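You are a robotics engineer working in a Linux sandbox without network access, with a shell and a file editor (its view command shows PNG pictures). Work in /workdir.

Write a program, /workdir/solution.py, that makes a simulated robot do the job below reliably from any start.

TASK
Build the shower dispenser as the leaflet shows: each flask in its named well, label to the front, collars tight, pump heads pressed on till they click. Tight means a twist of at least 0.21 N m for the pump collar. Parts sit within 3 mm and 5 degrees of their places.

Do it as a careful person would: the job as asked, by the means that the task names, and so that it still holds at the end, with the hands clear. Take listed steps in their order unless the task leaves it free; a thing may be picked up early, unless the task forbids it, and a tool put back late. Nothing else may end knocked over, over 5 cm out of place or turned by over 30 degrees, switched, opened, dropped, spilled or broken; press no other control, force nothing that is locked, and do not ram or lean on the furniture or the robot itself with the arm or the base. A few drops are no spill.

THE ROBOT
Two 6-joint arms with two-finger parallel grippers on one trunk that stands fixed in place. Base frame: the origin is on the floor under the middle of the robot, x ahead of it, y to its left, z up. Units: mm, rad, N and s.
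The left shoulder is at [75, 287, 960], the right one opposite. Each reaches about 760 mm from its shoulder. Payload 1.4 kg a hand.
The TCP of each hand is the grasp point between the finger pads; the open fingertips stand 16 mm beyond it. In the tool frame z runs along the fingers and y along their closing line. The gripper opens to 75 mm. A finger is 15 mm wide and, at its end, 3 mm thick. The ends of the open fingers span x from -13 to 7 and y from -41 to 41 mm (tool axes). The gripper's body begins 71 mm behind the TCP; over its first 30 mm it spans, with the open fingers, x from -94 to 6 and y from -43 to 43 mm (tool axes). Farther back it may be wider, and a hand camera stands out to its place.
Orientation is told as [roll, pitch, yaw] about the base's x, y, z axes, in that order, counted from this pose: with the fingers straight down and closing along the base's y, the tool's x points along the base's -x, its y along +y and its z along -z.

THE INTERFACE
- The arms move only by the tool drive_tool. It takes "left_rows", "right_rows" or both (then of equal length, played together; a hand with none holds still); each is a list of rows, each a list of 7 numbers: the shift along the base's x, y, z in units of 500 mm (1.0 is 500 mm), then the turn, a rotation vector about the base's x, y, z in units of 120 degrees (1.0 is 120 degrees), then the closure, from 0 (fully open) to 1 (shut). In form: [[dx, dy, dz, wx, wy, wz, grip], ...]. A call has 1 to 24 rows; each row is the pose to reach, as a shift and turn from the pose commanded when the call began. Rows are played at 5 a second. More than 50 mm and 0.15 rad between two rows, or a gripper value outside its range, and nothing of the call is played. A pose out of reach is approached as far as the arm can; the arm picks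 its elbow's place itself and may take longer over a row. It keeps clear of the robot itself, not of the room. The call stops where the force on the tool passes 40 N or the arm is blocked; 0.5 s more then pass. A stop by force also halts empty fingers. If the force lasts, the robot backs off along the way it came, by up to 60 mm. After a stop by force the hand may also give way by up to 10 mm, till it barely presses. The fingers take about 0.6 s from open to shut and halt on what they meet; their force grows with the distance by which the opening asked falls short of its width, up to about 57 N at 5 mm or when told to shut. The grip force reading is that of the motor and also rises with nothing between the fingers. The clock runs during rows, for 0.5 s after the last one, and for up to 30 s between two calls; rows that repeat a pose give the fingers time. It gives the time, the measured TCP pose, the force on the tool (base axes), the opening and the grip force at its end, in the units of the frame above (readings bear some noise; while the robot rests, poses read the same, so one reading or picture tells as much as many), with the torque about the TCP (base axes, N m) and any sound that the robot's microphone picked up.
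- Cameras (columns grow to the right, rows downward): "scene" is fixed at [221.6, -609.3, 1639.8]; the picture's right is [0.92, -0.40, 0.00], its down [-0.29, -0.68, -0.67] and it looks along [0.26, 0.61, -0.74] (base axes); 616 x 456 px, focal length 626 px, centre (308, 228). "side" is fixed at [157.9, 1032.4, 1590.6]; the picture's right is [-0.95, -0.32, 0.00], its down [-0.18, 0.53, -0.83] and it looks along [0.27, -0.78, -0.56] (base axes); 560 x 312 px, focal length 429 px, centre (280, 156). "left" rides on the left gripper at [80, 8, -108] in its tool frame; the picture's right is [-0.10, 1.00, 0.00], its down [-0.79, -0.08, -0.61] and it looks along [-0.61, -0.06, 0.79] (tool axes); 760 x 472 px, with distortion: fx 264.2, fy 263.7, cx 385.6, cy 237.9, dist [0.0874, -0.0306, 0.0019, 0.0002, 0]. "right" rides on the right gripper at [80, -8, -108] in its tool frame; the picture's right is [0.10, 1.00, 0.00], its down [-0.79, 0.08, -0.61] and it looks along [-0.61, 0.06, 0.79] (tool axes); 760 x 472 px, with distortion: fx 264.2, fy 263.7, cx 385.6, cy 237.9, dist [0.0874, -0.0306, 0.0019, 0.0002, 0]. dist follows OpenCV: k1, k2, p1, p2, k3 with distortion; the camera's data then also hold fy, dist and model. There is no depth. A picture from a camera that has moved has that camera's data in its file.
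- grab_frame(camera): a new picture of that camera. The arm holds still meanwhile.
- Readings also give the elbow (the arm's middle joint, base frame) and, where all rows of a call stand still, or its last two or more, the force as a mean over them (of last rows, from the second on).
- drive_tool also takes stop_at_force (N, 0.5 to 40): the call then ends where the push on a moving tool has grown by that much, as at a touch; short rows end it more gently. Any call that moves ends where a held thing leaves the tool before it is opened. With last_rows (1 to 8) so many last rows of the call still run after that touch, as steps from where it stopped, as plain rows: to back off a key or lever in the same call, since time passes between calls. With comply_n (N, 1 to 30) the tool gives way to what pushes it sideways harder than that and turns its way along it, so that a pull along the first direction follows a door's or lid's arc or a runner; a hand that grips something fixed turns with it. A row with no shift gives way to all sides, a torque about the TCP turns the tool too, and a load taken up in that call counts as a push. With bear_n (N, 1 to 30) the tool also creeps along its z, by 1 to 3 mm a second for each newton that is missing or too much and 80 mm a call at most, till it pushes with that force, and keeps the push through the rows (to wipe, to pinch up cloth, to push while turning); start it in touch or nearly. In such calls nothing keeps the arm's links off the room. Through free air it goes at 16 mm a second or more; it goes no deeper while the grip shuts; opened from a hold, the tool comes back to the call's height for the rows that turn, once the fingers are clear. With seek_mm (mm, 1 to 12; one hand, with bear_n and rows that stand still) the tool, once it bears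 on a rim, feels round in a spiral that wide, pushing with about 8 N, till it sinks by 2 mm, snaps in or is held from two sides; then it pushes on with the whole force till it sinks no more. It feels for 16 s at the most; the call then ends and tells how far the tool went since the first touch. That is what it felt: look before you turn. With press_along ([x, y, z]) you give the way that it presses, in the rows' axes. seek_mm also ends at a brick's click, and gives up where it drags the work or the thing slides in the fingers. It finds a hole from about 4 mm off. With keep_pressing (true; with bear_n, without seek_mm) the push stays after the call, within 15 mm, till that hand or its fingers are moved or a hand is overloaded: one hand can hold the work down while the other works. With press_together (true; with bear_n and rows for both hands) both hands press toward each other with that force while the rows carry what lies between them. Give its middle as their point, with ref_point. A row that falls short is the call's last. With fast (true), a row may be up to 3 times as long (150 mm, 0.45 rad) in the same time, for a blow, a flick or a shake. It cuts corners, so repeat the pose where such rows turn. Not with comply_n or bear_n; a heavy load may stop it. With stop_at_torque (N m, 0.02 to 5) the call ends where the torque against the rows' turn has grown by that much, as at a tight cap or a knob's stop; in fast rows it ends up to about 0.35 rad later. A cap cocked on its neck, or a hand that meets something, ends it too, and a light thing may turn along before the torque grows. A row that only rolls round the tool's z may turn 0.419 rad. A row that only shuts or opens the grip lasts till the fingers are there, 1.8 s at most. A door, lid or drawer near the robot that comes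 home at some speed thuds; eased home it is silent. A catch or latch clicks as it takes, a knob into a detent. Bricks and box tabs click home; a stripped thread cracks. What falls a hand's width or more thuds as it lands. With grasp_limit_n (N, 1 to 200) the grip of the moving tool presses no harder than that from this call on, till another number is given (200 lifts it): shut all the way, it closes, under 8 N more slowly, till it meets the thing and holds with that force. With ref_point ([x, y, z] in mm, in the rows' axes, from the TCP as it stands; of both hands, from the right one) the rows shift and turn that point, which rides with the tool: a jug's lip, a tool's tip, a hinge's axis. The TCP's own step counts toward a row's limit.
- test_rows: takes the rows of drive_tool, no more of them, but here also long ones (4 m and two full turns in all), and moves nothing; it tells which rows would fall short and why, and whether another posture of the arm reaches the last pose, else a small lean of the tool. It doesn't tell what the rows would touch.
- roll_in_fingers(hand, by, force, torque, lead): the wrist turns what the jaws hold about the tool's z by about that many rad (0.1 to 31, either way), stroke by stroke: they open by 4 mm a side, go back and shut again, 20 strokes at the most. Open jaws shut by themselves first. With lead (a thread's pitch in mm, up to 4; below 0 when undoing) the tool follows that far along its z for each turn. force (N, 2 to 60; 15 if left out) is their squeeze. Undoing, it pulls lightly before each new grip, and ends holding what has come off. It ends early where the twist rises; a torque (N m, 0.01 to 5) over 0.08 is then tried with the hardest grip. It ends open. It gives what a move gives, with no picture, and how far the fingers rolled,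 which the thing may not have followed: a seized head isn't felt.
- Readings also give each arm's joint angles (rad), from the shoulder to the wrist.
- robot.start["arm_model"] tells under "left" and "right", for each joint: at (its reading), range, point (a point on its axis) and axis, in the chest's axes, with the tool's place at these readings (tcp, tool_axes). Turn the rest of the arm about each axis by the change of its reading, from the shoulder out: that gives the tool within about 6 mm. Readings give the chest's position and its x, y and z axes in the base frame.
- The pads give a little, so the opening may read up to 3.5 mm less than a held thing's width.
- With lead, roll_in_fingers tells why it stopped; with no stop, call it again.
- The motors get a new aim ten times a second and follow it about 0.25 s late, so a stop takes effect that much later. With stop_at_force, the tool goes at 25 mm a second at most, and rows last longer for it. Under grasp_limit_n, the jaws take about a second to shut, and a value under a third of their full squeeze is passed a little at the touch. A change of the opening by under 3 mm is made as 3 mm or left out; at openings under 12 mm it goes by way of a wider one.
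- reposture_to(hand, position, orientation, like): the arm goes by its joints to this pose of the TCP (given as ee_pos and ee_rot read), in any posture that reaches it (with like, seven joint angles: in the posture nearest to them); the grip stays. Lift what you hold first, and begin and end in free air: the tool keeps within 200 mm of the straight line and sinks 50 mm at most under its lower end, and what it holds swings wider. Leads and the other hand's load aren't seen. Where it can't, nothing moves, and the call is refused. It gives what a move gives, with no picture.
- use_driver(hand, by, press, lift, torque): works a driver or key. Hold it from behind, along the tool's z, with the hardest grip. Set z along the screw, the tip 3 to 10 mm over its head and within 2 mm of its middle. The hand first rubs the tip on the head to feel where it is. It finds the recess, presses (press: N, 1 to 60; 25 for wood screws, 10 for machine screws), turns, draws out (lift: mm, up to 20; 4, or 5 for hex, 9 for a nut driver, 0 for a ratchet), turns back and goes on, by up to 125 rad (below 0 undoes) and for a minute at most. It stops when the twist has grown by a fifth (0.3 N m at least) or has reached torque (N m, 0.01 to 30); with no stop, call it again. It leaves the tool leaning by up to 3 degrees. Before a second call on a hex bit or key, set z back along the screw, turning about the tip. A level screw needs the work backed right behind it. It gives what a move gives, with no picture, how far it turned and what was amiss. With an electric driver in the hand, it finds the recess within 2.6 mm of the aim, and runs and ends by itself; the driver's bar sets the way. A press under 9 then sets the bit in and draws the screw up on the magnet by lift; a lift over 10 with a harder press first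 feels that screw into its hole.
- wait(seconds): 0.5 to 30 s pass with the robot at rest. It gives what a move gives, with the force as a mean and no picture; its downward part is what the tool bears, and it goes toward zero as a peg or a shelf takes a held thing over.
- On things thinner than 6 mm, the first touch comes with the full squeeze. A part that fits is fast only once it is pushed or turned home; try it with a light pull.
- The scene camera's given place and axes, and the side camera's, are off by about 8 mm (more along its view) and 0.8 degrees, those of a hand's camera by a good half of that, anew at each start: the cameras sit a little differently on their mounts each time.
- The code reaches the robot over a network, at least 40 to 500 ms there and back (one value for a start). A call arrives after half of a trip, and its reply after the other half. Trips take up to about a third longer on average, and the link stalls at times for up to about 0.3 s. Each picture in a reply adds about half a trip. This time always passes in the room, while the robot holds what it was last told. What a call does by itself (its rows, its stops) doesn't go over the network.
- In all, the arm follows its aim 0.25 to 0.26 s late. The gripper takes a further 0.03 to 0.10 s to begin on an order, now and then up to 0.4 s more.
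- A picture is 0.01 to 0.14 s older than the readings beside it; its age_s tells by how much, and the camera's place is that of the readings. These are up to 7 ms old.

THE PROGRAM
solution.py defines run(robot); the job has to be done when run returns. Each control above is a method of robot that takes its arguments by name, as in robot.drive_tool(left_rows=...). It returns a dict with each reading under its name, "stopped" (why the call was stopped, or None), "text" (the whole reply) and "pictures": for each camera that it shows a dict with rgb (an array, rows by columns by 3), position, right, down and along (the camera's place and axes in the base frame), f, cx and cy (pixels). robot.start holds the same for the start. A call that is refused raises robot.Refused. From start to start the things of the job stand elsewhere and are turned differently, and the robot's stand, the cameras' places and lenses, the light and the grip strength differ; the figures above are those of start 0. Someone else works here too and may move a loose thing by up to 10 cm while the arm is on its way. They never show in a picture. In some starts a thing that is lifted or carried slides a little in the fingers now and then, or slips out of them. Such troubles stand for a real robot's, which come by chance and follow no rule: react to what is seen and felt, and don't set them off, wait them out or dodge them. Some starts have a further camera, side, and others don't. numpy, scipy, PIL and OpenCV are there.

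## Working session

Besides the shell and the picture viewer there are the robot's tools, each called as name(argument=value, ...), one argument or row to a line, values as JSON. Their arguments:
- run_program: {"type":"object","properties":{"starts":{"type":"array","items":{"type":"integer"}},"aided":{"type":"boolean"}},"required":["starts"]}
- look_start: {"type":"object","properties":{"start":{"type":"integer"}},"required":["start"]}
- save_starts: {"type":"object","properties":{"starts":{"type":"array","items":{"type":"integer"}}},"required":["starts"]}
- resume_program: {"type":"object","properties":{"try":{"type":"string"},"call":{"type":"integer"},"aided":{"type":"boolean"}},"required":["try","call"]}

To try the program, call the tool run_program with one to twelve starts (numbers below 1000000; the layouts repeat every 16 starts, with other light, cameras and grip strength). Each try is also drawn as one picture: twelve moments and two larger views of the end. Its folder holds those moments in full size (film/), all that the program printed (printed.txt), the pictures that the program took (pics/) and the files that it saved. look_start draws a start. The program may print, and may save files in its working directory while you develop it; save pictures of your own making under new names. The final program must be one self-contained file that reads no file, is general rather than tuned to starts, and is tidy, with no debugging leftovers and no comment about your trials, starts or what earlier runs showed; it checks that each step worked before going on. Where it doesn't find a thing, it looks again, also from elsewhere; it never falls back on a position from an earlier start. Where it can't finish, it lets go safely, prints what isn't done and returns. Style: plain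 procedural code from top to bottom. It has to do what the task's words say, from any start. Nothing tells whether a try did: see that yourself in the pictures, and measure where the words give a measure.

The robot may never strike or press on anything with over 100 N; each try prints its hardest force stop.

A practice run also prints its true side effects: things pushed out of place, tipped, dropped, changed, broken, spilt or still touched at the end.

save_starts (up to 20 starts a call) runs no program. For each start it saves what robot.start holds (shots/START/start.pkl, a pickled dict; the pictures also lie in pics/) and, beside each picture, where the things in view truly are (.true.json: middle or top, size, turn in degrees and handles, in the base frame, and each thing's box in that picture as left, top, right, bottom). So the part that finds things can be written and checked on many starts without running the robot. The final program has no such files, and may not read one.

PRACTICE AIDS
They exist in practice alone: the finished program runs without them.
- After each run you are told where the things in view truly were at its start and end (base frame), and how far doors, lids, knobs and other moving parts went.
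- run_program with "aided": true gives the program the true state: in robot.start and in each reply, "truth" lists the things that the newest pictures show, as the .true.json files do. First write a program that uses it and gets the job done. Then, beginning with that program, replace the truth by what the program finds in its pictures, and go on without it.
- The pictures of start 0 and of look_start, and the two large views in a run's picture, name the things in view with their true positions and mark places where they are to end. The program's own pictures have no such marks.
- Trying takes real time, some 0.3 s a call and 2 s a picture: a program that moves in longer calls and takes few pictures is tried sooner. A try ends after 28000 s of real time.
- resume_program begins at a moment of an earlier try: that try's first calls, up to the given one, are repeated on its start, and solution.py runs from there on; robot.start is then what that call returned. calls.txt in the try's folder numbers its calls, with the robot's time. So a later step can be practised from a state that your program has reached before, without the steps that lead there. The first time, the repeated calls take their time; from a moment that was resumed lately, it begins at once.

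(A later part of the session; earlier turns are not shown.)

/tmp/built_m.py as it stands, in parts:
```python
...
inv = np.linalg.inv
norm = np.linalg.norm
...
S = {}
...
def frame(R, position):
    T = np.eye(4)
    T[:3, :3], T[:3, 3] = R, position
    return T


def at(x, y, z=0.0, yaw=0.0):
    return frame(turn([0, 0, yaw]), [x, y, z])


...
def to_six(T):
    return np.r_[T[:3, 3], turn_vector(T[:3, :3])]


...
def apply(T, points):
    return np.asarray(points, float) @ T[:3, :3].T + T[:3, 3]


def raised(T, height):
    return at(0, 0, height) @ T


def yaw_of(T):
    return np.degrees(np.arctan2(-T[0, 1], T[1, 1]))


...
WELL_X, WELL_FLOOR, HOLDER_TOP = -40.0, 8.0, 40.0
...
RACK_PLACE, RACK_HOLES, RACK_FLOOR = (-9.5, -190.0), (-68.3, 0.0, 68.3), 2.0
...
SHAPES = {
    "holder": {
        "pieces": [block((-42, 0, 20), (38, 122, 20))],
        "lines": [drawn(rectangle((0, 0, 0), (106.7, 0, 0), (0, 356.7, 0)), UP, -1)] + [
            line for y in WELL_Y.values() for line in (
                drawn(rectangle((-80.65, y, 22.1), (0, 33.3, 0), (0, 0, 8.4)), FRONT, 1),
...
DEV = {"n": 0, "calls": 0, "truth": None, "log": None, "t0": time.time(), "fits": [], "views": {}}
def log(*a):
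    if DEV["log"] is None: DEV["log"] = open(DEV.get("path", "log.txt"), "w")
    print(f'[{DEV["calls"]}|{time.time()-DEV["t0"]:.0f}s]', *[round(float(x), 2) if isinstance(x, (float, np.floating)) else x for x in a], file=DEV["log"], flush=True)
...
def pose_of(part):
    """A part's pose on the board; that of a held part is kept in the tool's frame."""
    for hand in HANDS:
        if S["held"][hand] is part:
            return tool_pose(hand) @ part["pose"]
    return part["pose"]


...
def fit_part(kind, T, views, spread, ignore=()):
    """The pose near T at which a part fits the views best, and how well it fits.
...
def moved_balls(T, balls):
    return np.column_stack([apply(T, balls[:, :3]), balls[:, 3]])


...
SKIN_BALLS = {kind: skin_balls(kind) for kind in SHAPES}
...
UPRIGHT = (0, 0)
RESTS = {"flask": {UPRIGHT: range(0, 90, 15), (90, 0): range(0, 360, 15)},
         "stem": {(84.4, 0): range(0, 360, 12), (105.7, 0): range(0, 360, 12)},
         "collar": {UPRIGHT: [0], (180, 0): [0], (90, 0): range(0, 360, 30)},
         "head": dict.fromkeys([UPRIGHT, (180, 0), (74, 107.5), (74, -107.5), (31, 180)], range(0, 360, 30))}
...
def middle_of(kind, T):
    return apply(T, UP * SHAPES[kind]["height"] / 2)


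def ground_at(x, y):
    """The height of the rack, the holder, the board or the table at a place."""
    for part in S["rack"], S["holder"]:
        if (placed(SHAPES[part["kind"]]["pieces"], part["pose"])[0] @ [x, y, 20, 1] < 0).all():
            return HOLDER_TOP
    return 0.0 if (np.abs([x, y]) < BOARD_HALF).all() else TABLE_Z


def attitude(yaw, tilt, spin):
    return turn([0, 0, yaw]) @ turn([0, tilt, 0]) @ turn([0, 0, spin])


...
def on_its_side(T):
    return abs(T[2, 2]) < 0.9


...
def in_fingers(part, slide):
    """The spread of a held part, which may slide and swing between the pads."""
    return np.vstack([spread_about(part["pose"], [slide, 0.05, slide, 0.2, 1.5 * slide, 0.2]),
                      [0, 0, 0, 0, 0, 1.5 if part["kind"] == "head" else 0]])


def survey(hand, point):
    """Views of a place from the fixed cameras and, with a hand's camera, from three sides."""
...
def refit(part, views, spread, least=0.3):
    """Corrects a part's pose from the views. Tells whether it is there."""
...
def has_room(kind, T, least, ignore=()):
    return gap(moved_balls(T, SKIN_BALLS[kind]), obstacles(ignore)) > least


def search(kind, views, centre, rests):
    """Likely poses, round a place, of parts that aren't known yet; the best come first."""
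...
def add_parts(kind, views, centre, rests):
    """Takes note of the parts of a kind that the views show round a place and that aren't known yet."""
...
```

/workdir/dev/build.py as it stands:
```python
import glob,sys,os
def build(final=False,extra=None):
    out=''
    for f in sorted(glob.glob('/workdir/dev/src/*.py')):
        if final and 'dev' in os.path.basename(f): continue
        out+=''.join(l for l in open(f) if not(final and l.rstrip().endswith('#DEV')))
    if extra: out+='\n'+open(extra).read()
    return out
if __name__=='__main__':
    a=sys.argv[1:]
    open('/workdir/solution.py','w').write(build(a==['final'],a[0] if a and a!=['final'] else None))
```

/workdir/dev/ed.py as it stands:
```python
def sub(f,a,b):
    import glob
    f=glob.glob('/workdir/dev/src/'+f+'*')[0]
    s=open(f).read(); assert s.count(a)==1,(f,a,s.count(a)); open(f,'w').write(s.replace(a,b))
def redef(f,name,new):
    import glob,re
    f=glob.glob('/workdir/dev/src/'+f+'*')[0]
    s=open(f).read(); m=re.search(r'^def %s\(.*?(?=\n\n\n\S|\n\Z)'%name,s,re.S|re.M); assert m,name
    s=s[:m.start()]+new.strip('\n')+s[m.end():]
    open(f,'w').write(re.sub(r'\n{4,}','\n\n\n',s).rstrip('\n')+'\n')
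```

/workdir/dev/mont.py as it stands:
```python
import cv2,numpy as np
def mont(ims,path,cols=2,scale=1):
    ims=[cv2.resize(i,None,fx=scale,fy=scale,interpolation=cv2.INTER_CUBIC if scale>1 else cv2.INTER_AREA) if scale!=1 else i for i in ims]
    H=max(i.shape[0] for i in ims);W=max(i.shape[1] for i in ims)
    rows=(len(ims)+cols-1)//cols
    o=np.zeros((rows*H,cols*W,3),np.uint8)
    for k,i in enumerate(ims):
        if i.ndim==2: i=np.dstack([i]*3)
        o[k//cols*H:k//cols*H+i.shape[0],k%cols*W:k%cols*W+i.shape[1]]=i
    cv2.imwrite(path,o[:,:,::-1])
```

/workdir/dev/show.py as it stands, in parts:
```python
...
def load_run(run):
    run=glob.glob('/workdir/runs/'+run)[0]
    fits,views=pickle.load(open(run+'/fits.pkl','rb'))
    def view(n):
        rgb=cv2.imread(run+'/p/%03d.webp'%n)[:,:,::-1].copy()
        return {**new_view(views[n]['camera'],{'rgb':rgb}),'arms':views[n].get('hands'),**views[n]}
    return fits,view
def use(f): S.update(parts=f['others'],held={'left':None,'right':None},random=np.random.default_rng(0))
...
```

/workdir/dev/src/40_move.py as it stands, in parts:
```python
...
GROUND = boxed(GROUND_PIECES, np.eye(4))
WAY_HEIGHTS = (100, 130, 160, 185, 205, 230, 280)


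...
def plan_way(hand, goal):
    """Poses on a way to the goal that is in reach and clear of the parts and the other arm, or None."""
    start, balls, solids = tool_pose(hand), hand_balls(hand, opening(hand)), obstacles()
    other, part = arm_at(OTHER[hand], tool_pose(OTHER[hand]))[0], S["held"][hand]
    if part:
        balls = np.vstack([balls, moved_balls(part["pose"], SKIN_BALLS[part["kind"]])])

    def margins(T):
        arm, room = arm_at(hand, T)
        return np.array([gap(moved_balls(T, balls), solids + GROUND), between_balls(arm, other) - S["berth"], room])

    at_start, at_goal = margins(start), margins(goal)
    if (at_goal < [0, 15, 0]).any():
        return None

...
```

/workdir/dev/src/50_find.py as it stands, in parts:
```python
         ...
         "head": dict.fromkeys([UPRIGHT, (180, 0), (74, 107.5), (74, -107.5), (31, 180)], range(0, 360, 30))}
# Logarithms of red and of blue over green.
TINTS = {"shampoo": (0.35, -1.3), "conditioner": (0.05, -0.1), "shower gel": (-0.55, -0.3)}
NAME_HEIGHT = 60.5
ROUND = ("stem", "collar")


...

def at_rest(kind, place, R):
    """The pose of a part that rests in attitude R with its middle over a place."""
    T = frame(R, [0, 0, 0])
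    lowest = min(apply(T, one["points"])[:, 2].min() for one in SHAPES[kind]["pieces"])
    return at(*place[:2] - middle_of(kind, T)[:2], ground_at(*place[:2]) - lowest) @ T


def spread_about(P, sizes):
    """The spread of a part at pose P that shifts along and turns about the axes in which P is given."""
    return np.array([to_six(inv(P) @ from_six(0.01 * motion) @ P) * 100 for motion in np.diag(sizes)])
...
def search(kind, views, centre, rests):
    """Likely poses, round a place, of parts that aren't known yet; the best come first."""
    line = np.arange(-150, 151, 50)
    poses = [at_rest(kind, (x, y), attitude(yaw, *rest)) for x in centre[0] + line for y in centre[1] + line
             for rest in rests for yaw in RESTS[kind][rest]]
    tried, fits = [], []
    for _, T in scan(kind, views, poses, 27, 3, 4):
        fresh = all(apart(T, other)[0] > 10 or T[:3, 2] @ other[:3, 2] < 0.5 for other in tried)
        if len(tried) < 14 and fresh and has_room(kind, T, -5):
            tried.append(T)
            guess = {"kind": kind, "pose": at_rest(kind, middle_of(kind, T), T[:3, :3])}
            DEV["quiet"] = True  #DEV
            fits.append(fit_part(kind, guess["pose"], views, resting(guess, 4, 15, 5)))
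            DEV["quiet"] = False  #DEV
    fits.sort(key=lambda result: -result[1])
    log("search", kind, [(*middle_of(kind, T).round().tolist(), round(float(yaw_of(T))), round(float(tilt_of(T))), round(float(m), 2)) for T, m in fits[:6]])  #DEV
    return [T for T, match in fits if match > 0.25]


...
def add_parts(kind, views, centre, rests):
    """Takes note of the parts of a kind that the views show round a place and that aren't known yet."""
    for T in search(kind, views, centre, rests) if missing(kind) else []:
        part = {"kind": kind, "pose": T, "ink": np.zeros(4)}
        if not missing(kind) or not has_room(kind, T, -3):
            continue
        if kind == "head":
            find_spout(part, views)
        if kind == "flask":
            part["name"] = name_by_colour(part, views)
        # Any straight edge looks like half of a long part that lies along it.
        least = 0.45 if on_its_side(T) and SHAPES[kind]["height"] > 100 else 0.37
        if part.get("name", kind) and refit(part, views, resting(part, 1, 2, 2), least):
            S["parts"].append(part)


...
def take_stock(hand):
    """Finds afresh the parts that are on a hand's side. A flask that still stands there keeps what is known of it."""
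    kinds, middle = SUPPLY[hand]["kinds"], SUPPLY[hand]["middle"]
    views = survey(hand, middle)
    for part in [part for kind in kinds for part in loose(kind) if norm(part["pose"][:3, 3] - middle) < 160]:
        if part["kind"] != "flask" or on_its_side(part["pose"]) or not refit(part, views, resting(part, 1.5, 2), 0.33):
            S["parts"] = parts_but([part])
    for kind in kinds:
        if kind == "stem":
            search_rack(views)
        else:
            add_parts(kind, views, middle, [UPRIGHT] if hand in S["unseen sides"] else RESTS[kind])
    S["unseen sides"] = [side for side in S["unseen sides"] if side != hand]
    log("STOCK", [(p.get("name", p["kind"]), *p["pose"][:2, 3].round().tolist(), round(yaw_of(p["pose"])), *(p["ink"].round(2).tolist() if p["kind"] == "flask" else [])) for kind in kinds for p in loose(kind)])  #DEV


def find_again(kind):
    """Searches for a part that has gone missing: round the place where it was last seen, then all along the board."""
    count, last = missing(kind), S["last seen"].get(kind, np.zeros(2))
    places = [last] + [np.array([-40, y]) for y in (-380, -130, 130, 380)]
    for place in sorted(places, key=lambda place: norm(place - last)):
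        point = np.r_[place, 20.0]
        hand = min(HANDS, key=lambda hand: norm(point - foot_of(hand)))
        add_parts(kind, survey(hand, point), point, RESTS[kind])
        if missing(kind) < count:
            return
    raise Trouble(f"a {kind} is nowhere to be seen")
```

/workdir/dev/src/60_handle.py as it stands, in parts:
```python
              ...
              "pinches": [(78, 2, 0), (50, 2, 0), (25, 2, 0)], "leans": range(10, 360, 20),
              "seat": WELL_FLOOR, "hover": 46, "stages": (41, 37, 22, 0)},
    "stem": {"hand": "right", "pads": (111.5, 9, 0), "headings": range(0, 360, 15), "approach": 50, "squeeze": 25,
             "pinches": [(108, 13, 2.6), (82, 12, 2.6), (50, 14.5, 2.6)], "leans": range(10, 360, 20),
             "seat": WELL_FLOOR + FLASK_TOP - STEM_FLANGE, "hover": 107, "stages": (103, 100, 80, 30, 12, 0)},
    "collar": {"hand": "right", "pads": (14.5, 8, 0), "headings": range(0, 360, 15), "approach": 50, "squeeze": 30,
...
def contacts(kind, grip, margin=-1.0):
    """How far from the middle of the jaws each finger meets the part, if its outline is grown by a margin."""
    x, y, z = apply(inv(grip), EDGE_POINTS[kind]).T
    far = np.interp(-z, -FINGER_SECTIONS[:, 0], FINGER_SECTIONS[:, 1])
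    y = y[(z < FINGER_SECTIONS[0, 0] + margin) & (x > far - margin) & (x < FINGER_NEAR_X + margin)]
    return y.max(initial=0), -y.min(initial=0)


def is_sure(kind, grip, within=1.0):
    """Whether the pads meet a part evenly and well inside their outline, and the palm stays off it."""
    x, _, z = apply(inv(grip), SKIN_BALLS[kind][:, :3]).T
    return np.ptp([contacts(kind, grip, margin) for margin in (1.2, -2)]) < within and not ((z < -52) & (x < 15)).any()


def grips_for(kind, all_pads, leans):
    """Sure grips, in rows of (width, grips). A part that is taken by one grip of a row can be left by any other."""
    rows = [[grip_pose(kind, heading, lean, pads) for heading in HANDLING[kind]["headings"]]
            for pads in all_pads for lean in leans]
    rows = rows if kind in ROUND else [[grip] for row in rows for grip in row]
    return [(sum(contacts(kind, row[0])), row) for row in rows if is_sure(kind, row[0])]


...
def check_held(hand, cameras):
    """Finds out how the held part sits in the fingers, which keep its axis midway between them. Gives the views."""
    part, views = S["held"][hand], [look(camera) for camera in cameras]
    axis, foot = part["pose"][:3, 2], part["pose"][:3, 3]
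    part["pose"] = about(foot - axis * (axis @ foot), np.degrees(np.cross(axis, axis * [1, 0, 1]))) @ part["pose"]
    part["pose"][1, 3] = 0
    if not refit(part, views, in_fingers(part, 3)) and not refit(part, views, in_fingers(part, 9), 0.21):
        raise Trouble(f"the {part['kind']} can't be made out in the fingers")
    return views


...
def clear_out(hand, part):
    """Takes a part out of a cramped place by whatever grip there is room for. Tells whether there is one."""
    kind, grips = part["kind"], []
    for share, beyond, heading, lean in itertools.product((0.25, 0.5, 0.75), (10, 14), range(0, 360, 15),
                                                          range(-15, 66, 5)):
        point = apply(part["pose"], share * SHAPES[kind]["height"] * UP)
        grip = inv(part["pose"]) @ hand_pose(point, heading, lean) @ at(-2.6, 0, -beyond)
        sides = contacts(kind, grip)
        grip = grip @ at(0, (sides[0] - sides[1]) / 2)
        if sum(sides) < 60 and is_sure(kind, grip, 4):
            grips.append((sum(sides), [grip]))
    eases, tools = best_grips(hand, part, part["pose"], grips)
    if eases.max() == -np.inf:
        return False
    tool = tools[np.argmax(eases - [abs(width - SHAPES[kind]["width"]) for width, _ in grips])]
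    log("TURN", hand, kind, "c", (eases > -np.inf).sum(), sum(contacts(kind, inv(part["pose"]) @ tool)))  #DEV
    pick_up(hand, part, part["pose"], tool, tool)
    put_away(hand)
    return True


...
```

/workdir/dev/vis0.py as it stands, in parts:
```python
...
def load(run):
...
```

```bash
cd /workdir && dev/seg 018_start9 194 236 " cal | ink |lag|watch" | cut -c1-260 | head; echo; dev/seg 018_start8 257 330 " cal | ink |watch|spout" | grep -E -A9 "TAKE|TURN" | cut -c1-170 | head -60
```

```text
[194] PUT [([-53,-458,-3],61,85),([-11,-190,66],0,0),([57,-191,66],0,0)]
[203] search stem [(-49,-459,-1,-119,85,0.5),(-51,-458,2,-118,87,0.47),(-50,-459,-1,-119,84,0.47),(-51,-455,3,-118,86,0.43),(-120,-296,12,-79,110,0.29),(-54,-451,9,-107,100,0.25)]
[203] fit#56 stem [65,66,67,68,69] dx [1.3 0.4 0 0.9 -0.9 -0.3] -> [-17.5 -404.1 -7.9 -28.9 -49.1 -119.7] 0.43
[203] fit#57 stem [65,66,67,68,69] dx [0 0.4 0.2 0.2 0.7 -0.2] -> [-20.5 -401.8 -1.4 -27.2 -50.3 -117.9] 0.39
[203] fit#58 stem [65,66,67,68,69] dx [0.5 -0.1 -0.2 0.1 -0.1 -0.1] -> [-17.3 -404.2 -8.2 -28.9 -49.1 -119.1] 0.44
[203] fit#59 stem [65,66,67,68,69] dx [-0.6 0 1.9 -0.2 1.4 0] -> [-20.9 -400.9 -0.3 -27.1 -50.4 -117.9] 0.39
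[203] fit#60 stem [65,66,67,68,69] dx [-0.7 -0.3 -0.1 -0.1 0.6 0] -> [-131.6 -236.8 33.7 9.9 -52.9 -78.5] 0.27
[203] fit#61 stem [65,66,67,68,69] dx [1.2 1 0.2 1.1 -1.3 -0.1] -> [-34.4 -391.3 19.1 -18.1 -53.7 -108.5] 0.26
[211] search stem [(-51,-459,1,-119,85,0.5),(-57,-453,9,-110,94,0.36),(-56,-453,7,-110,94,0.3),(40,-353,-0,1,90,0.29),(-113,-257,10,93,84,0.27),(-110,-294,-4,94,89,0.25)]
[211] fit#62 stem [70,71,72,73,74] dx [0.5 0.2 -0 0.2 0.5 0.3] -> [-18.9 -403.4 -5.7 -28.3 -49.6 -118.9] 0.44

[270] TURN right collar c 132 33.92
[270] TAKE collar right -60 5
[271] r 19 [-31.6 -238.1 82.7] -59.5 5.1 lag [-1.1 -1.6 1 0.2] F [-3.9,-0.5,-0.4] Tz -0.03 w 75.1 0 
[272] r 1 [-30.6 -238.2 83.7] -59.7 5.3 lag [-0.1 -1.7 2.1 0.1] F [-1.9,0.4,0.4] Tz -0.03 w 52.1 0 
[273] fit#79 collar [92] dx [-0 -0.1 -0.6 -2.5 0.1 0.2] -> [-45.9 -224.3 17 56.7 -7.3 -7.3] 0.53
[274] r 4 [-32.2 -232.4 39.1] -57.8 5.1 lag [0.5 -0.3 1.5 -0.3] F [-1.1,0.6,1.2] Tz -0.02 w 52.1 0 
[275] fit#80 collar [93] dx [-0 0.3 -0.6 0.4 0 -0] -> [-46.4 -223.9 17 56.7 -7.8 -7.7] 0.4
[276] r 1 [-32.2 -232.8 31.3] -58 5.1 lag [2 -0.1 1 -0.3] F [3.7,1.2,0.4] Tz 0.02 w 52.1 0 
[277] r 1 [-35.6 -232.9 30.6] -57.6 5 lag [0.1 -0.2 -0.1 -0] F [-2.7,0.2,-0.2] Tz 0 w 52.1 0 
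[278] r 1 [-32.3 -233 33.2] -57.7 4.7 lag [1.6 -0.2 1.4 0.2] F [-2.9,-0.4,-0.5] Tz 0.03 w 52.1 0 
[279] r 1 [-34.8 -233.8 31.2] -58 5.2 lag [0.5 -1.2 0.7 0.1] F [-1.1,0.3,0.1] Tz 0.02 w 52.1 0 
--
[293] TURN right collar c 137 35.97
[293] TAKE collar right -90 5
[294] r 22 [-35.6 -218.2 80.8] -89.7 4.9 lag [1.3 -0.3 -0.9 0.2] F [-1.9,0.6,-0.4] Tz 0.01 w 75.1 0 
[295] r 1 [-35.9 -217.8 80.7] -89.5 5.1 lag [1 0.1 -1 0.4] F [0.6,-0.4,0.9] Tz 0 w 54 0 
[296] fit#88 collar [99] dx [0.1 1.3 -0.6 2.4 -0.2 -0.2] -> [-47.5 -229.8 17 48.6 30 32] 0.37
[297] r 4 [-39.3 -221.5 41.3] -92.4 4.7 lag [0.2 0.1 -0.1 0.4] F [-0.2,0.2,-0.3] Tz -0.01 w 54 0 
[298] fit#89 collar [100] dx [0.1 0.3 0.4 1.6 -0.1 -0.1] -> [-47.3 -229.4 17 49.5 28.6 30.4] 0.39
[299] r 1 [-37.3 -221.6 33.4] -94.3 4.8 lag [1.1 0.6 1 0.2] F [2.3,0.7,-0.6] Tz 0.06 w 54 0 
[300] r 1 [-38.3 -222.1 31.5] -94.1 5.2 lag [0.9 0.6 0.1 0.2] F [0.2,0,-0.4] Tz 0.02 w 54 0 
[301] r 1 [-37.7 -222.6 31.4] -94.1 5.2 lag [1.5 0.1 -0 0.2] F [1.6,0.1,2.1] Tz -0.01 w 21.3 26 
[302] r 1 [-38.7 -222.9 31] -94.1 5.2 lag [0.5 -0.2 -0.4 0.2] F [1.2,1.1,0.4] Tz -0.04 w 54.3 0 
--
[313] TURN right collar c 130 34.53
[313] TAKE collar right -60 5
[314] r 19 [-32.2 -240.8 81.8] -59.7 4.9 lag [0.7 -1.2 1.1 0.4] F [-3.3,-0.2,-0.4] Tz 0 w 75.1 0 
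[315] r 1 [-33.5 -241.1 80.3] -60 4.9 lag [-0.6 -1.6 -0.5 0.2] F [2.1,-0.1,0.1] Tz 0.05 w 52.9 0 
[316] fit#97 collar [106] dx [-0 -0.9 0.4 -2.2 -0 -0.1] -> [-27.4 -231.1 18.6 -57.1 3.1 177] 0.55
[317] r 4 [-37.2 -233.9 40.7] -58 5.3 lag [-0.6 -0.4 0.6 0] F [2.4,0.1,-0.4] Tz -0.03 w 52.9 0 
[318] fit#98 collar [107] dx [-0 -0.1 0.2 -0.3 -0 -0] -> [-27.5 -230.9 18.6 -57.1 2.7 177.3] 0.54
[319] r 1 [-37.4 -233.9 31.7] -57.7 5 lag [-0.2 0.2 0.5 -0.2] F [-3.3,0.6,0.8] Tz -0.03 w 52.9 0 
[320] r 1 [-36.4 -234.1 31.6] -57.7 4.9 lag [0.8 0 0.5 -0.2] F [-3.5,-0.3,0.7] Tz -0.01 w 21.3 26 
[321] r 1 [-37.1 -234.7 30.6] -57.7 4.8 lag [0.1 -0.6 -0.5 -0.2] F [0.2,-0.8,0.1] Tz -0.02 w 52.4 0 
[322] r 5 [-34 -237.3 80.4] -57.8 4.9 lag [1 1.1 -0 -0.1] F [-0.7,0.1,-1.1] Tz -0.01 w 52.4 0 
```

```bash
cd /workdir && cat dev/lib.py | head -30; cat > dev/t_held.py <<'E'
from show import *
import collections
M=collections.defaultdict(list)
for d in sorted(glob.glob('/workdir/runs/01[2-59]_start*')):
    try: fits,_=pickle.load(open(d+'/fits.pkl','rb'))
    except Exception: continue
    for k,f in enumerate(fits):
        if f.get('held'):
            x=to_six(inv(f['T0'])@f['T'])
            if '019' in d: M[f['kind']].append(f['match'])
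            if abs(x[2])>4.5 or norm(x[3:])>7: print(d[-11:],k,f['kind'],x.round(1),round(f['match'],2))
for k,m in M.items(): print(k,len(m),np.percentile(m,[0,3,10,50,90]).round(2))
E
cd dev && python t_held.py
```

```text
import build,sys
from mont import mont
open('/tmp/built.py','w').write(build.build())
exec(compile(build.build(),'/tmp/built.py','exec'))
DEV['log']=sys.stdout
class Fake: pass
def init(start):
    r=Fake(); r.start=start
    S.clear(); S.update(robot=r,reading=start,parts=[],held={'left':None,'right':None},random=np.random.default_rng(0))
    S['holder']={'kind':'holder','pose':np.eye(4)}; S['rack']={'kind':'rack','pose':at(*RACK_PLACE)}; S['parts']+=[S['holder'],S['rack']]
    start_calibration()
def overlay(view,uv,s=1,box=None):
    im=view['rgb'] if isinstance(view,dict) else view
    x0,y0,x1,y1=box or(0,0,im.shape[1],im.shape[0])
    o=cv2.resize(im[y0:y1,x0:x1],None,fx=s,fy=s,interpolation=cv2.INTER_CUBIC)
    for u in uv-[x0,y0]: cv2.circle(o,(int(((u[0]+.5)*s-.5)*16),int(((u[1]+.5)*s-.5)*16)),18,(255,0,255),-1,cv2.LINE_AA,4)
    return o
/012_start8 14 flask [-0.8 -2.3 -5.5 -2.3  0.1  0.2] 0.48
014_start18 14 flask [  4.9   0.4 -12.5   0.3  -5.4  -0.1] 0.4
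014_start18 15 flask [ -0.4  -0.  -12.2   0.1   0.3  -0.3] 0.56
014_start20 122 head [ 1.9 -0.4  1.  -4.7  7.5  0.6] 0.18
014_start20 123 head [ 1.5 -0.1  1.4 -8.1 13.7 -0.6] 0.26
014_start24 27 flask [  5.    0.6 -15.3   0.2  -4.1   0.1] 0.52
015_start29 25 flask [ -0.1   1.2 -15.   -0.6   0.   -0.1] 0.47
015_start31 55 collar [ 4.1  4.1 -2.2  5.1 -5.1  0. ] 0.25
015_start31 56 collar [ 4.2  4.2 -2.2  5.3 -5.3  0. ] 0.27
015_start31 58 collar [-0.6 -0.6  0.7 -6.6  6.6  0. ] 0.36
015_start41 38 flask [ -8.5   0.1 -27.8   0.1   4.   -0. ] 0.4
019_start36 20 flask [ 2.6 -0.  -5.1  0.  -2.5  0.1] 0.51
019_start42 47 stem [ 2.5  0.3 -7.8 -0.1 -0.8 -0. ] 0.46
019_start44 15 flask [ 2.2 -0.  -7.1 -0.  -2.   0. ] 0.43
019_start44 26 flask [ 0.7  0.1 -7.1  0.  -1.7 -0. ] 0.35
019_start44 27 flask [-1.8  0.3 -6.6  0.2  1.9 -0.1] 0.27
019_start44 28 flask [ -3.    0.2 -20.8   0.1   2.4  -0.1] 0.38
019_start45 15 flask [ 3.9  0.  -6.8  0.  -4.2  0. ] 0.36
flask 80 [0.27 0.34 0.36 0.45 0.56]
stem 77 [0.39 0.42 0.44 0.52 0.59]
collar 97 [0.34 0.39 0.44 0.55 0.65]
head 117 [0.37 0.38 0.39 0.47 0.66]
```

```bash
cd /workdir/dev && cat > t_held2.py <<'E'
from show import *
DEV['quiet']=True
n=0
for d in sorted(glob.glob('/workdir/runs/019_start*'))+['014_start18','015_start41','015_start29']:
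    fits,view=load_run(os.path.basename(d))
    for k,f in enumerate(fits):
        if f.get('held') and f['match']<0.42 and norm(f['spread'][0])<4:
            use(f); sp=f['spread'].copy(); sp[[0,2,4]]*=3.3
            T,m=fit_part(f['kind'],f['T0'],[view(n) for n in f['views']],sp); n+=1
            x=to_six(inv(f['T'])@T)
            if norm(x[:3])>0.8 or norm(x[3:])>2: print(d[-11:],k,f['kind'],x.round(1),round(f['match'],2),round(m,2))
print(n)
E
OMP_NUM_THREADS=1 python t_held2.py
```

```text
019_start37 15 flask [ 0.6 -0.   0.2 -0.  -2.3  0. ] 0.38 0.39
019_start43 16 flask [-1.5 -0.   1.8 -0.   1.3  0. ] 0.41 0.42
019_start44 25 flask [ -0.8   0.1 -27.2  -0.    1.    0. ] 0.32 0.4
019_start44 26 flask [ -2.4  -0.1 -19.6  -0.1   3.2  -0. ] 0.35 0.43
019_start44 27 flask [ -0.7  -0.1 -14.3  -0.    0.5   0. ] 0.27 0.38
019_start49 15 flask [-0.8 -0.   0.5 -0.   0.7  0. ] 0.35 0.34
014_start18 14 flask [  0.2   0.  -12.2   0.   -0.2  -0.1] 0.4 0.51
014_start18 68 collar [-0.5  0.4 -1.4  1.2 -1.4  0.1] 0.35 0.37
014_start18 69 collar [-0.1  0.3 -1.1  1.7 -2.2  0.1] 0.35 0.37
014_start18 122 head [ 0.3  0.2 -0.1  0.6 -2.1 -1.1] 0.39 0.43
014_start18 130 head [-0.9 -0.3 -0.3 -1.2  4.4  1.3] 0.42 0.4
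015_start41 37 flask [ -0.7  -0.2 -25.8  -0.1   0.7  -0. ] 0.29 0.39
015_start41 52 stem [ 1.2  0.7 -0.1  0.4 -0.6 -0. ] 0.41 0.42
015_start41 61 collar [ 5.   5.  -1.9 -0.2  0.2  0. ] 0.37 0.42
015_start41 62 collar [ 0.3  0.3  0.7  1.9 -1.8 -0. ] 0.35 0.4
015_start29 53 collar [ 0.8  0.7 -0.3 -0.2  0.1 -0. ] 0.38 0.42
015_start29 65 collar [ 0.5  0.3 -0.6 -0.5  0.9  0. ] 0.37 0.45
015_start29 125 head [-1.2 -0.8  0.8  0.6 -1.1 -0.7] 0.42 0.44
103
```

```bash
cd /workdir/dev && cat > t_ph.py <<'E'
from show import *
import collections
R=collections.defaultdict(list)
for d in sorted(glob.glob('/workdir/runs/01[678]_start*')):
    try: fits,_=pickle.load(open(d+'/fits.pkl','rb')); rec=pickle.load(open(d+'/rec.pkl','rb'))
    except Exception: continue
    B=[t for t in rec[0][2]['truth'] if 'board' in t['name']][0]; B=at(*B['centre'][:2],752,B['yaw']+90)
    best={}
    for k,f in enumerate(fits):
        if len(f['views'])>=4 and f['kind'] in('stem','flask') and on_its_side(f['T']):
            tr=[apply(inv(B),t['centre']) for r in rec[f['call']-9:f['call']+1] for t in r[2].get('truth') or [] if f['kind'] in t['name']]
            dist=min([norm(middle_of(f['kind'],f['T'])-t) for t in tr]+[99])
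            cls='true' if dist<8 else 'near' if dist<30 else 'phantom'
            key=(f['kind'],cls,f['call']); 
            if f['match']>best.get(key,(0,))[0]: best[key]=(f['match'],k,middle_of(f['kind'],f['T']).round(),round(yaw_of(f['T'])))
    for (kind,cls,_),m in best.items():
        R[kind,cls].append(round(float(m[0]),2))
        if cls!='true' and m[0]>0.37: print(d[-11:],kind,cls,m)
for k in sorted(R): print(k,sorted(R[k])[-25:] if k[1]!='true' else sorted(R[k]))
E
python t_ph.py
```

```text
/016_start0 flask phantom (np.float64(0.38064612436140266), 42, array([-83., 296.,  21.]), -90)
/016_start0 flask phantom (np.float64(0.40544981646043937), 64, array([131., 306.,  22.]), 89)
016_start12 stem phantom (np.float64(0.3896319072905808), 59, array([110., -29.,   2.]), 89)
016_start14 stem phantom (np.float64(0.38148465927745706), 95, array([ 110., -134.,    2.]), -89)
/016_start2 stem phantom (np.float64(0.41483074292321737), 70, array([-112., -158.,   -5.]), -95)
/016_start6 stem phantom (np.float64(0.39071859781837875), 71, array([109.,  28.,   1.]), -89)
/016_start7 stem phantom (np.float64(0.43716535676579915), 68, array([-113., -224.,   -3.]), 95)
/016_start7 stem phantom (np.float64(0.38823535618069305), 96, array([ 225., -106.,   -4.]), 106)
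/016_start8 flask phantom (np.float64(0.4038787185686048), 21, array([-48., -33.,  66.]), -90)
/017_start4 stem phantom (np.float64(0.3754149631825551), 50, array([110., -99.,   1.]), 89)
/017_start4 stem phantom (np.float64(0.3766111083833753), 64, array([110., -27.,   1.]), 89)
/017_start4 stem phantom (np.float64(0.371192510223886), 78, array([110.,  29.,   1.]), -89)
018_start11 stem phantom (np.float64(0.4143650627807721), 40, array([ 108., -103.,    3.]), 91)
018_start11 stem phantom (np.float64(0.38411137027180897), 65, array([109.,  25.,   1.]), 89)
018_start11 stem phantom (np.float64(0.4389933459896225), 114, array([109.,  91.,   2.]), -89)
018_start11 stem phantom (np.float64(0.3760670983501131), 140, array([108.,  24.,   4.]), 90)
018_start12 stem phantom (np.float64(0.40085871762322933), 66, array([110., -31.,   1.]), 89)
018_start14 stem near (np.float64(0.37557344261033343), 76, array([-103.,  -19.,   22.]), 89)
/018_start4 stem phantom (np.float64(0.38863400937941417), 67, array([111.,  -5.,   1.]), 88)
/018_start4 stem phantom (np.float64(0.3768262273746161), 117, array([ 111., -106.,   -3.]), -88)
/018_start4 stem phantom (np.float64(0.3849394724427959), 144, array([111.,  -5.,   1.]), 88)
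/018_start5 stem phantom (np.float64(0.372710305453943), 54, array([110., -24.,   1.]), 89)
/018_start7 stem phantom (np.float64(0.39070139356703254), 52, array([ 110., -118.,    1.]), 90)
/018_start7 stem phantom (np.float64(0.3702028869444248), 59, array([111., 254.,   1.]), 88)
/018_start7 stem phantom (np.float64(0.3721949640192177), 72, array([110., -43.,   1.]), 90)
/018_start9 stem phantom (np.float64(0.3735315340867708), 125, array([109., -71.,   2.]), 89)
('flask', 'near') [0.27, 0.3]
('flask', 'phantom') [0.27, 0.27, 0.27, 0.28, 0.29, 0.29, 0.3, 0.3, 0.3, 0.31, 0.31, 0.31, 0.31, 0.32, 0.32, 0.32, 0.32, 0.33, 0.35, 0.36, 0.36, 0.36, 0.38, 0.4, 0.41]
('flask', 'true') [0.5, 0.52, 0.52, 0.57, 0.58, 0.58, 0.61, 0.62, 0.66, 0.66, 0.68, 0.7, 0.72, 0.72, 0.74]
('stem', 'near') [0.26, 0.27, 0.27, 0.38]
('stem', 'phantom') [0.37, 0.37, 0.37, 0.37, 0.37, 0.37, 0.37, 0.37, 0.38, 0.38, 0.38, 0.38, 0.38, 0.38, 0.38, 0.39, 0.39, 0.39, 0.39, 0.39, 0.4, 0.41, 0.41, 0.44, 0.44]
('stem', 'true') [0.29, 0.43, 0.43, 0.44, 0.44, 0.44, 0.45, 0.47, 0.48, 0.48, 0.48, 0.48, 0.48, 0.48, 0.48, 0.49, 0.49, 0.49, 0.49, 0.5, 0.51, 0.51, 0.51, 0.52, 0.52, 0.52, 0.52, 0.53, 0.54, 0.55, 0.55, 0.56, 0.56, 0.57, 0.58, 0.58, 0.6, 0.6, 0.61, 0.61, 0.62, 0.62, 0.63, 0.63, 0.63, 0.63, 0.64, 0.66, 0.66, 0.66, 0.7]
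```

```bash
cd /workdir && cat runs/018_start4/printed.txt | cut -c1-300; dev/seg 018_start4 276 400 " cal | ink |spout|fit#" | cut -c1-190 | tail -12; cat dev/ed.py
```

```text
The dispenser is built.
[277] watch left [-43.52 46.94 20] -22.94 45 315 0
[278] l 7 [-145.8 80.6 177.6] -22.6 25 lag [-0.4 0.8 -0.2 0.1] F [-1.7,0.1,0.4] Tz 0.02 w 74.9 0 
[279] watch left [-43.52 46.94 20] -42.93 45 315 0
[280] l 3 [-126 112.4 178.9] -42.7 25 lag [0.1 0.8 0.4 0.3] F [-1.2,-0.8,-1.2] Tz 0.01 w 74.9 0 
[281] search collar [(-36,-35,58,90,91,0.64),(-36,-35,58,-90,89,0.63),(-14,-121,14,-105,94,0.31),(-64,38,54,-103,86,0.27),(-34,-38,51,0,0,0.26),(-54,-39,63,-9,100,0.25)]
[281] grip right shampoo collar -inf
[281] grip left shampoo collar -inf
[281] TROUBLE no collar can be gripped so that it goes in
[281] GIVEUP collar [([-36.2,-34.8,57],87,89),([-11.9,-254.7,11],0,0),([56.1,-256.1,11],0,0)]
[284] l 6 [-231.9 274.1 236.4] -20.7 30 lag [1 0.2 -0.4 0.2] F [1.5,-0.1,1.2] Tz -0.01 w 74.9 0 
[285] r 6 [-238.7 -404.6 237.2] 19.6 30.4 lag [0.8 0.7 0.4 0.1] F [1.6,0.4,1.3] Tz 0.04 w 74.9 0 
[285] CHECKPOINT end call 285
def sub(f,a,b):
    import glob
    f=glob.glob('/workdir/dev/src/'+f+'*')[0]
    s=open(f).read(); assert s.count(a)==1,(f,a,s.count(a)); open(f,'w').write(s.replace(a,b))
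def redef(f,name,new):
    import glob,re
    f=glob.glob('/workdir/dev/src/'+f+'*')[0]
    s=open(f).read(); m=re.search(r'^def %s\(.*?(?=\n\n\n\S|\n\Z)'%name,s,re.S|re.M); assert m,name
    s=s[:m.start()]+new.strip('\n')+s[m.end():]
    open(f,'w').write(re.sub(r'\n{4,}','\n\n\n',s).rstrip('\n')+'\n')
```

View /workdir/runs/018_start4/film.png

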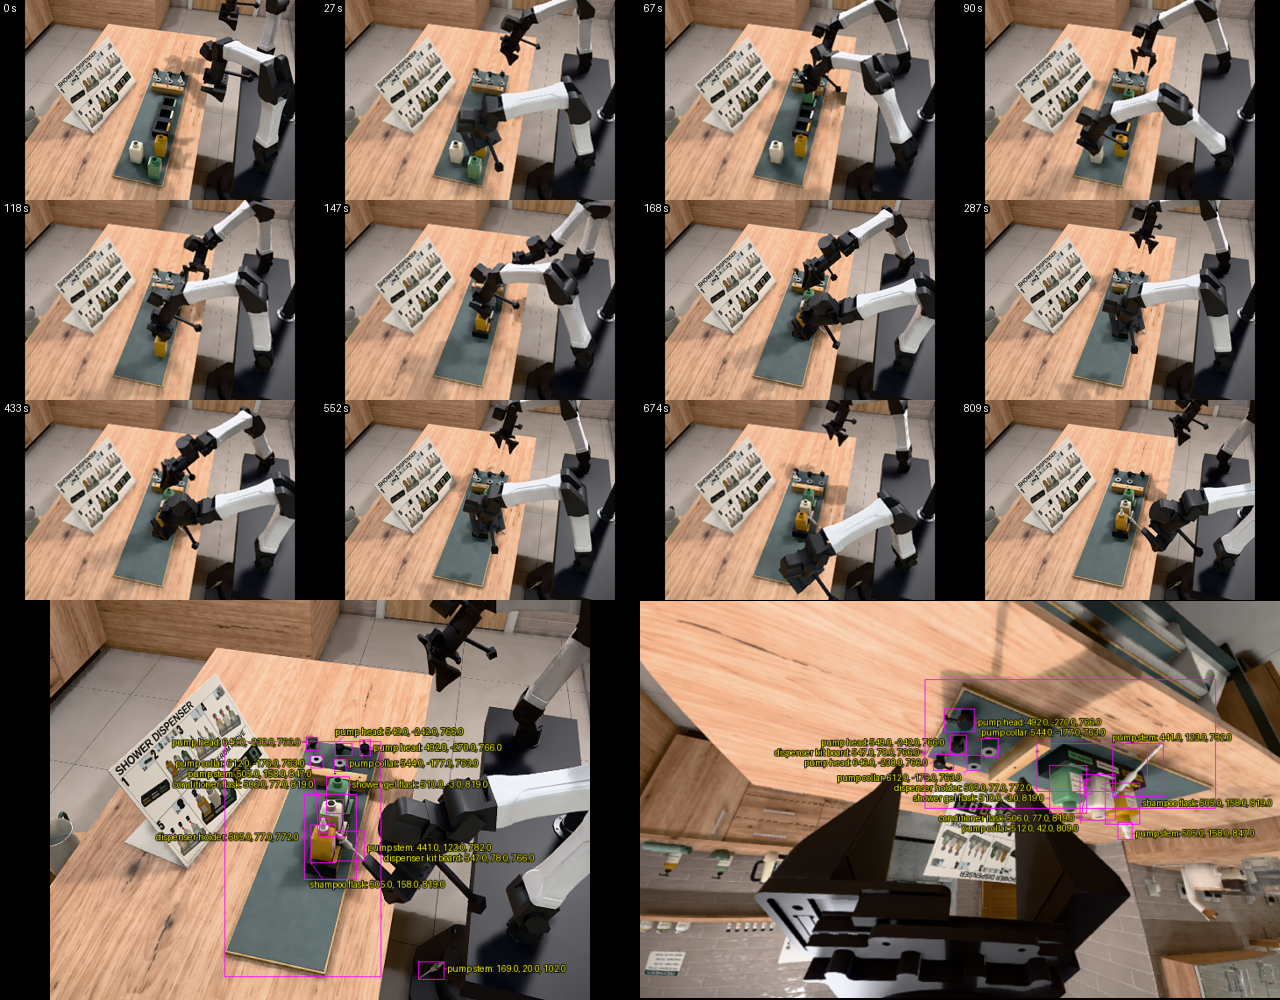

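```bash
cd /workdir/dev && python - <<'E'
from ed import *
# slides
sub('60','"seat": WELL_FLOOR, "hover": 46,','"seat": WELL_FLOOR, "hover": 66,')
sub('60','"hover": 107,','"hover": 112,')
sub('60','if not refit(part, views, in_fingers(part, 3)) and not refit(part, views, in_fingers(part, 9), 0.21):',
         'if not refit(part, views, in_fingers(part, 3), 0.42) and not refit(part, views, in_fingers(part, 10), 0.21):')
sub('40','''        balls = np.vstack([balls, moved_balls(part["pose"], SKIN_BALLS[part["kind"]])])
''','''        # A tall part may slide down in the fingers on its way.
        slid = inv(start) @ raised(pose_of(part), -ROOM_TO_SLIDE.get(part["kind"], 0))
        balls = np.vstack([balls] + [moved_balls(T, SKIN_BALLS[part["kind"]]) for T in (part["pose"], slid)])
''')
sub('40','''WAY_HEIGHTS = (100, 130, 160, 185, 205, 230, 280)
''','''WAY_HEIGHTS = (100, 130, 160, 185, 205, 230, 250, 285)
ROOM_TO_SLIDE = {"flask": 14.0, "stem": 4.0}
''')
# grips
redef('60','is_sure','''
def unevenness(kind, grip):
    """How unevenly the pads meet a part, also where it lies a little off; endless if the palm meets it."""
    x, _, z = apply(inv(grip), SKIN_BALLS[kind][:, :3]).T
    if ((z < -52) & (x < 15)).any():
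        return np.inf
    return np.ptp([contacts(kind, grip, margin) for margin in (1.2, -2)])
''')
sub('60','for row in rows if is_sure(kind, row[0])]','for row in rows if unevenness(kind, row[0]) < 1]')
sub('60','if sum(sides) < 60 and is_sure(kind, grip, 4):','if sum(sides) < 60 and unevenness(kind, grip) < 4:')
sub('60','''    tool = tools[np.argmax(eases - [abs(width - SHAPES[kind]["width"]) for width, _ in grips])]
''','''    flaws = [8 * unevenness(kind, grip) + abs(width - SHAPES[kind]["width"]) / 2 for width, (grip,) in grips]
    tool = tools[np.argmax(eases - flaws)]
''')
# search
sub('50','''# Logarithms of red''','''# A long part may also lean on something.
LEANING = {(tilt, 0): range(0, 360, 15) for tilt in (35, 50, 65, 120, 135, 150)}
LONG = ("flask", "stem")
# Logarithms of red''')
redef('50','at_rest','''
def at_rest(kind, place, R):
    """The pose of a part that rests in attitude R with its middle over a place."""
    T = frame(R, np.r_[place[:2] - middle_of(kind, frame(R, 0))[:2], 0])
    points = apply(T, np.vstack([one["points"] for one in SHAPES[kind]["pieces"]]))
    lowest = points[points[:, 2].argmin()]
    leans = kind in LONG and 0.35 < abs(R[2, 2]) < 0.9
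    return raised(T, ground_at(*(lowest if leans else place)[:2]) - lowest[2])
''')
sub('50','''    line = np.arange(-150, 151, 50)
    poses = [at_rest(kind, (x, y), attitude(yaw, *rest)) for x in centre[0] + line for y in centre[1] + line
             for rest in rests for yaw in RESTS[kind][rest]]
''','''    cells = np.round(np.divide(centre[:2], CELL)) + list(itertools.product(range(-3, 4), repeat=2))
    poses = [at_rest(kind, CELL * cell + [RACK_PLACE[0], 0], attitude(yaw, *rest))
             for cell in cells for rest, yaws in rests.items() for yaw in yaws]
    if rests is LEANING:
        poses = [T for T in poses if not has_room(kind, T, 24)]
''')
sub('50','''NAME_HEIGHT = 60.5
''','''NAME_HEIGHT = 60.5
CELL = 49.4  # the board is searched in squares that roughly follow the holder's and the rack's edges
''')
sub('50','''        # Any straight edge looks like half of a long part that lies along it.
        least = 0.45 if on_its_side(T) and SHAPES[kind]["height"] > 100 else 0.37
''','''        # The board's edge looks like half of a long part that lies along it.
        least = 0.45 if kind in LONG and abs(T[1, 2]) > 0.95 else 0.37
''')
sub('50','''add_parts(kind, views, middle, [UPRIGHT] if hand in S["unseen sides"] else RESTS[kind])''',
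 '''rests = {UPRIGHT: RESTS[kind][UPRIGHT]} if hand in S["unseen sides"] else RESTS[kind]
            add_parts(kind, views, middle, rests)''')
sub('50','''        add_parts(kind, survey(hand, point), point, RESTS[kind])
''','''        views = survey(hand, point)
        add_parts(kind, views, point, RESTS[kind])
        if kind in LONG:
            add_parts(kind, views, point, LEANING)
''')
E
cat > t_lean.py <<'E'
from show import *
import time
def surveys(run,kind,lo,hi):
    d=glob.glob('/workdir/runs/'+run)[0]; fits,view=load_run(run); rec=pickle.load(open(d+'/rec.pkl','rb'))
    B=[t for t in rec[0][2]['truth'] if 'board' in t['name']][0]; B=at(*B['centre'][:2],752,B['yaw']+90)
    W=[(int(l[1:].split('|')[0]),l) for l in open(d+'/log.txt') if '] watch' in l]; seen=set()
    for f in fits:
        if len(f['views'])>=4 and f['kind']==kind and lo<=f['call']<=hi and tuple(f['views']) not in seen and (kind!='stem' or on_its_side(f['T'])):
            seen.add(tuple(f['views']))
            l=[l for c,l in W if c<f['call']][-1]; centre=np.array(re.search(r'\[([^|]*?)\]',l.split('watch')[1])[1].split(),float)
            tr={(tuple(apply(inv(B),t['centre']).round()),t['tilt']) for r in rec[f['call']-9:f['call']+1] for t in r[2].get('truth') or [] if kind in t['name'] and t['tilt']>5}
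            yield f,[view(n) for n in f['views']],centre,[(*map(int,a),b) for a,b in tr]
if __name__=='__main__':
  DEV['log']=open('/dev/null','w')
  for a in sys.argv[1:]:
    run,kind,lo,hi=a.split(':')
    for f,views,centre,tr in surveys(run,kind,int(lo),int(hi)):
        use(f); S['parts']=list(S['parts']); S['holder'],S['rack']=S['parts'][:2]; out=[]
        for rests in ([RESTS[kind]] if os.environ.get('R') else [])+([LEANING] if kind in LONG else []):
            t=time.time(); DEV['log']=open('/tmp/l%d.txt'%os.getpid(),'w'); n=len(S['parts']); add_parts(kind,views,centre,rests)
            txt=open('/tmp/l%d.txt'%os.getpid()).read()
            out.append((re.findall(r'\([^()]*\)',txt.split('\n')[0])[:2],'ADDED' if len(S['parts'])>n else '',round(time.time()-t)))
        print(run,f['call'],centre[:2].round(),tr,out,flush=True)
E
export OMP_NUM_THREADS=1; (timeout 570 python t_lean.py 018_start4:stem:105:157 018_start9:stem:247:299 > /tmp/a.txt 2>&1 &) ; timeout 570 python t_lean.py 018_start5:stem:100:152 018_start11:stem:104:156 > /tmp/b.txt 2>&1; sleep 5; cat /tmp/a.txt /tmp/b.txt
```

```text
018_start4 125 [-44.  46.] [(-104, 49, 30, 51)] [(['(-105.0, 49.0, 30.0, -11, 51, 0.68)', '(-105.0, 49.0, 30.0, -13, 51, 0.67)'], 'ADDED', 58)]
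018_start4 133 [-40. 130.] [(-104, 49, 30, 51)] [(['(-105.0, 48.0, 30.0, -12, 51, 0.56)', '(-105.0, 48.0, 30.0, -10, 51, 0.55)'], 'ADDED', 40)]
018_start4 141 [ -40. -130.] [(-104, 49, 30, 51)] [(['(49.0, -309.0, 35.0, -17, 119, 0.31)', '(51.0, -307.0, 36.0, -9, 117, 0.3)'], '', 80)]
018_start4 149 [-40. 380.] [(-104, 49, 30, 51)] [([], '', 4)]
018_start4 157 [ -40. -380.] [(-104, 49, 30, 51)] [(['(71.0, -323.0, 29.0, -31, 117, 0.27)', '(71.0, -267.0, 29.0, 120, 72, 0.26)'], '', 49)]
018_start9 267 [-31.  14.] [(-53, -458, -3, 85), (-106, -51, 26, 124)] [(['(-106.0, -51.0, 27.0, -176, 124, 0.55)', '(-106.0, -51.0, 27.0, -175, 124, 0.54)'], 'ADDED', 65)]
018_start9 275 [-40. 130.] [(-53, -458, -3, 85), (-106, -51, 26, 124)] [(['(-116.0, -37.0, 38.0, -153, 137, 0.31)', '(-120.0, -31.0, 36.0, 32, 42, 0.31)'], '', 38)]
018_start9 283 [ -40. -130.] [(-53, -458, -3, 85), (-106, -51, 26, 124)] [(['(-106.0, -52.0, 27.0, -177, 124, 0.6)', '(-106.0, -52.0, 27.0, -177, 124, 0.6)'], 'ADDED', 78)]
018_start9 291 [-40. 380.] [(-53, -458, -3, 85), (-106, -51, 26, 124)] [([], '', 4)]
018_start9 299 [ -40. -380.] [(-53, -458, -3, 85), (-106, -51, 26, 124)] [(['(61.0, -303.0, 16.0, 179, 57, 0.25)', '(76.0, -284.0, 18.0, 151, 58, 0.25)'], '', 51)]
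018_start5 120 [-50.  14.] [(-1, -40, 41, 127)] [(['(-20.0, -148.0, 85.0, 104, 132, 0.25)', '(-94.0, 28.0, 66.0, 113, 63, 0.25)'], '', 70)]
018_start5 128 [-40. 130.] [(-1, -40, 41, 127)] [(['(-102.0, 78.0, 80.0, -110, 45, 0.3)', '(-82.0, 61.0, 25.0, -93, 71, 0.29)'], '', 40)]
018_start5 136 [ -40. -130.] [(-1, -40, 41, 127)] [(['(-18.0, -32.0, 89.0, -86, 132, 0.28)', '(-108.0, -300.0, 34.0, -105, 137, 0.27)'], '', 80)]
018_start5 144 [-40. 380.] [(-1, -40, 41, 127)] [([], '', 4)]
018_start5 152 [ -40. -380.] [(-1, -40, 41, 127)] [(['(-111.0, -302.0, 16.0, 94, 63, 0.26)', '(-14.0, -323.0, 28.0, 0, 78, 0.26)'], '', 47)]
018_start11 124 [-45.  48.] [(-370, -9, -697, 85), (-370, -10, -697, 85)] [(['(-99.0, 26.0, 67.0, 118, 64, 0.29)', '(-99.0, -27.0, 66.0, -119, 64, 0.28)'], '', 53)]
018_start11 132 [-40. 130.] [] [(['(-82.0, 63.0, 25.0, -93, 70, 0.29)', '(-78.0, 48.0, 32.0, 89, 75, 0.29)'], '', 37)]
018_start11 140 [ -40. -130.] [] [(['(-105.0, -306.0, 34.0, -108, 138, 0.3)', '(-95.0, -273.0, 38.0, -94, 113, 0.26)'], '', 77)]
018_start11 148 [-40. 380.] [] [([], '', 4)]
018_start11 156 [ -40. -380.] [] [(['(-110.0, -243.0, 15.0, 90, 66, 0.26)', '(-120.0, -273.0, 27.0, 105, 62, 0.25)'], '', 51)]
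```

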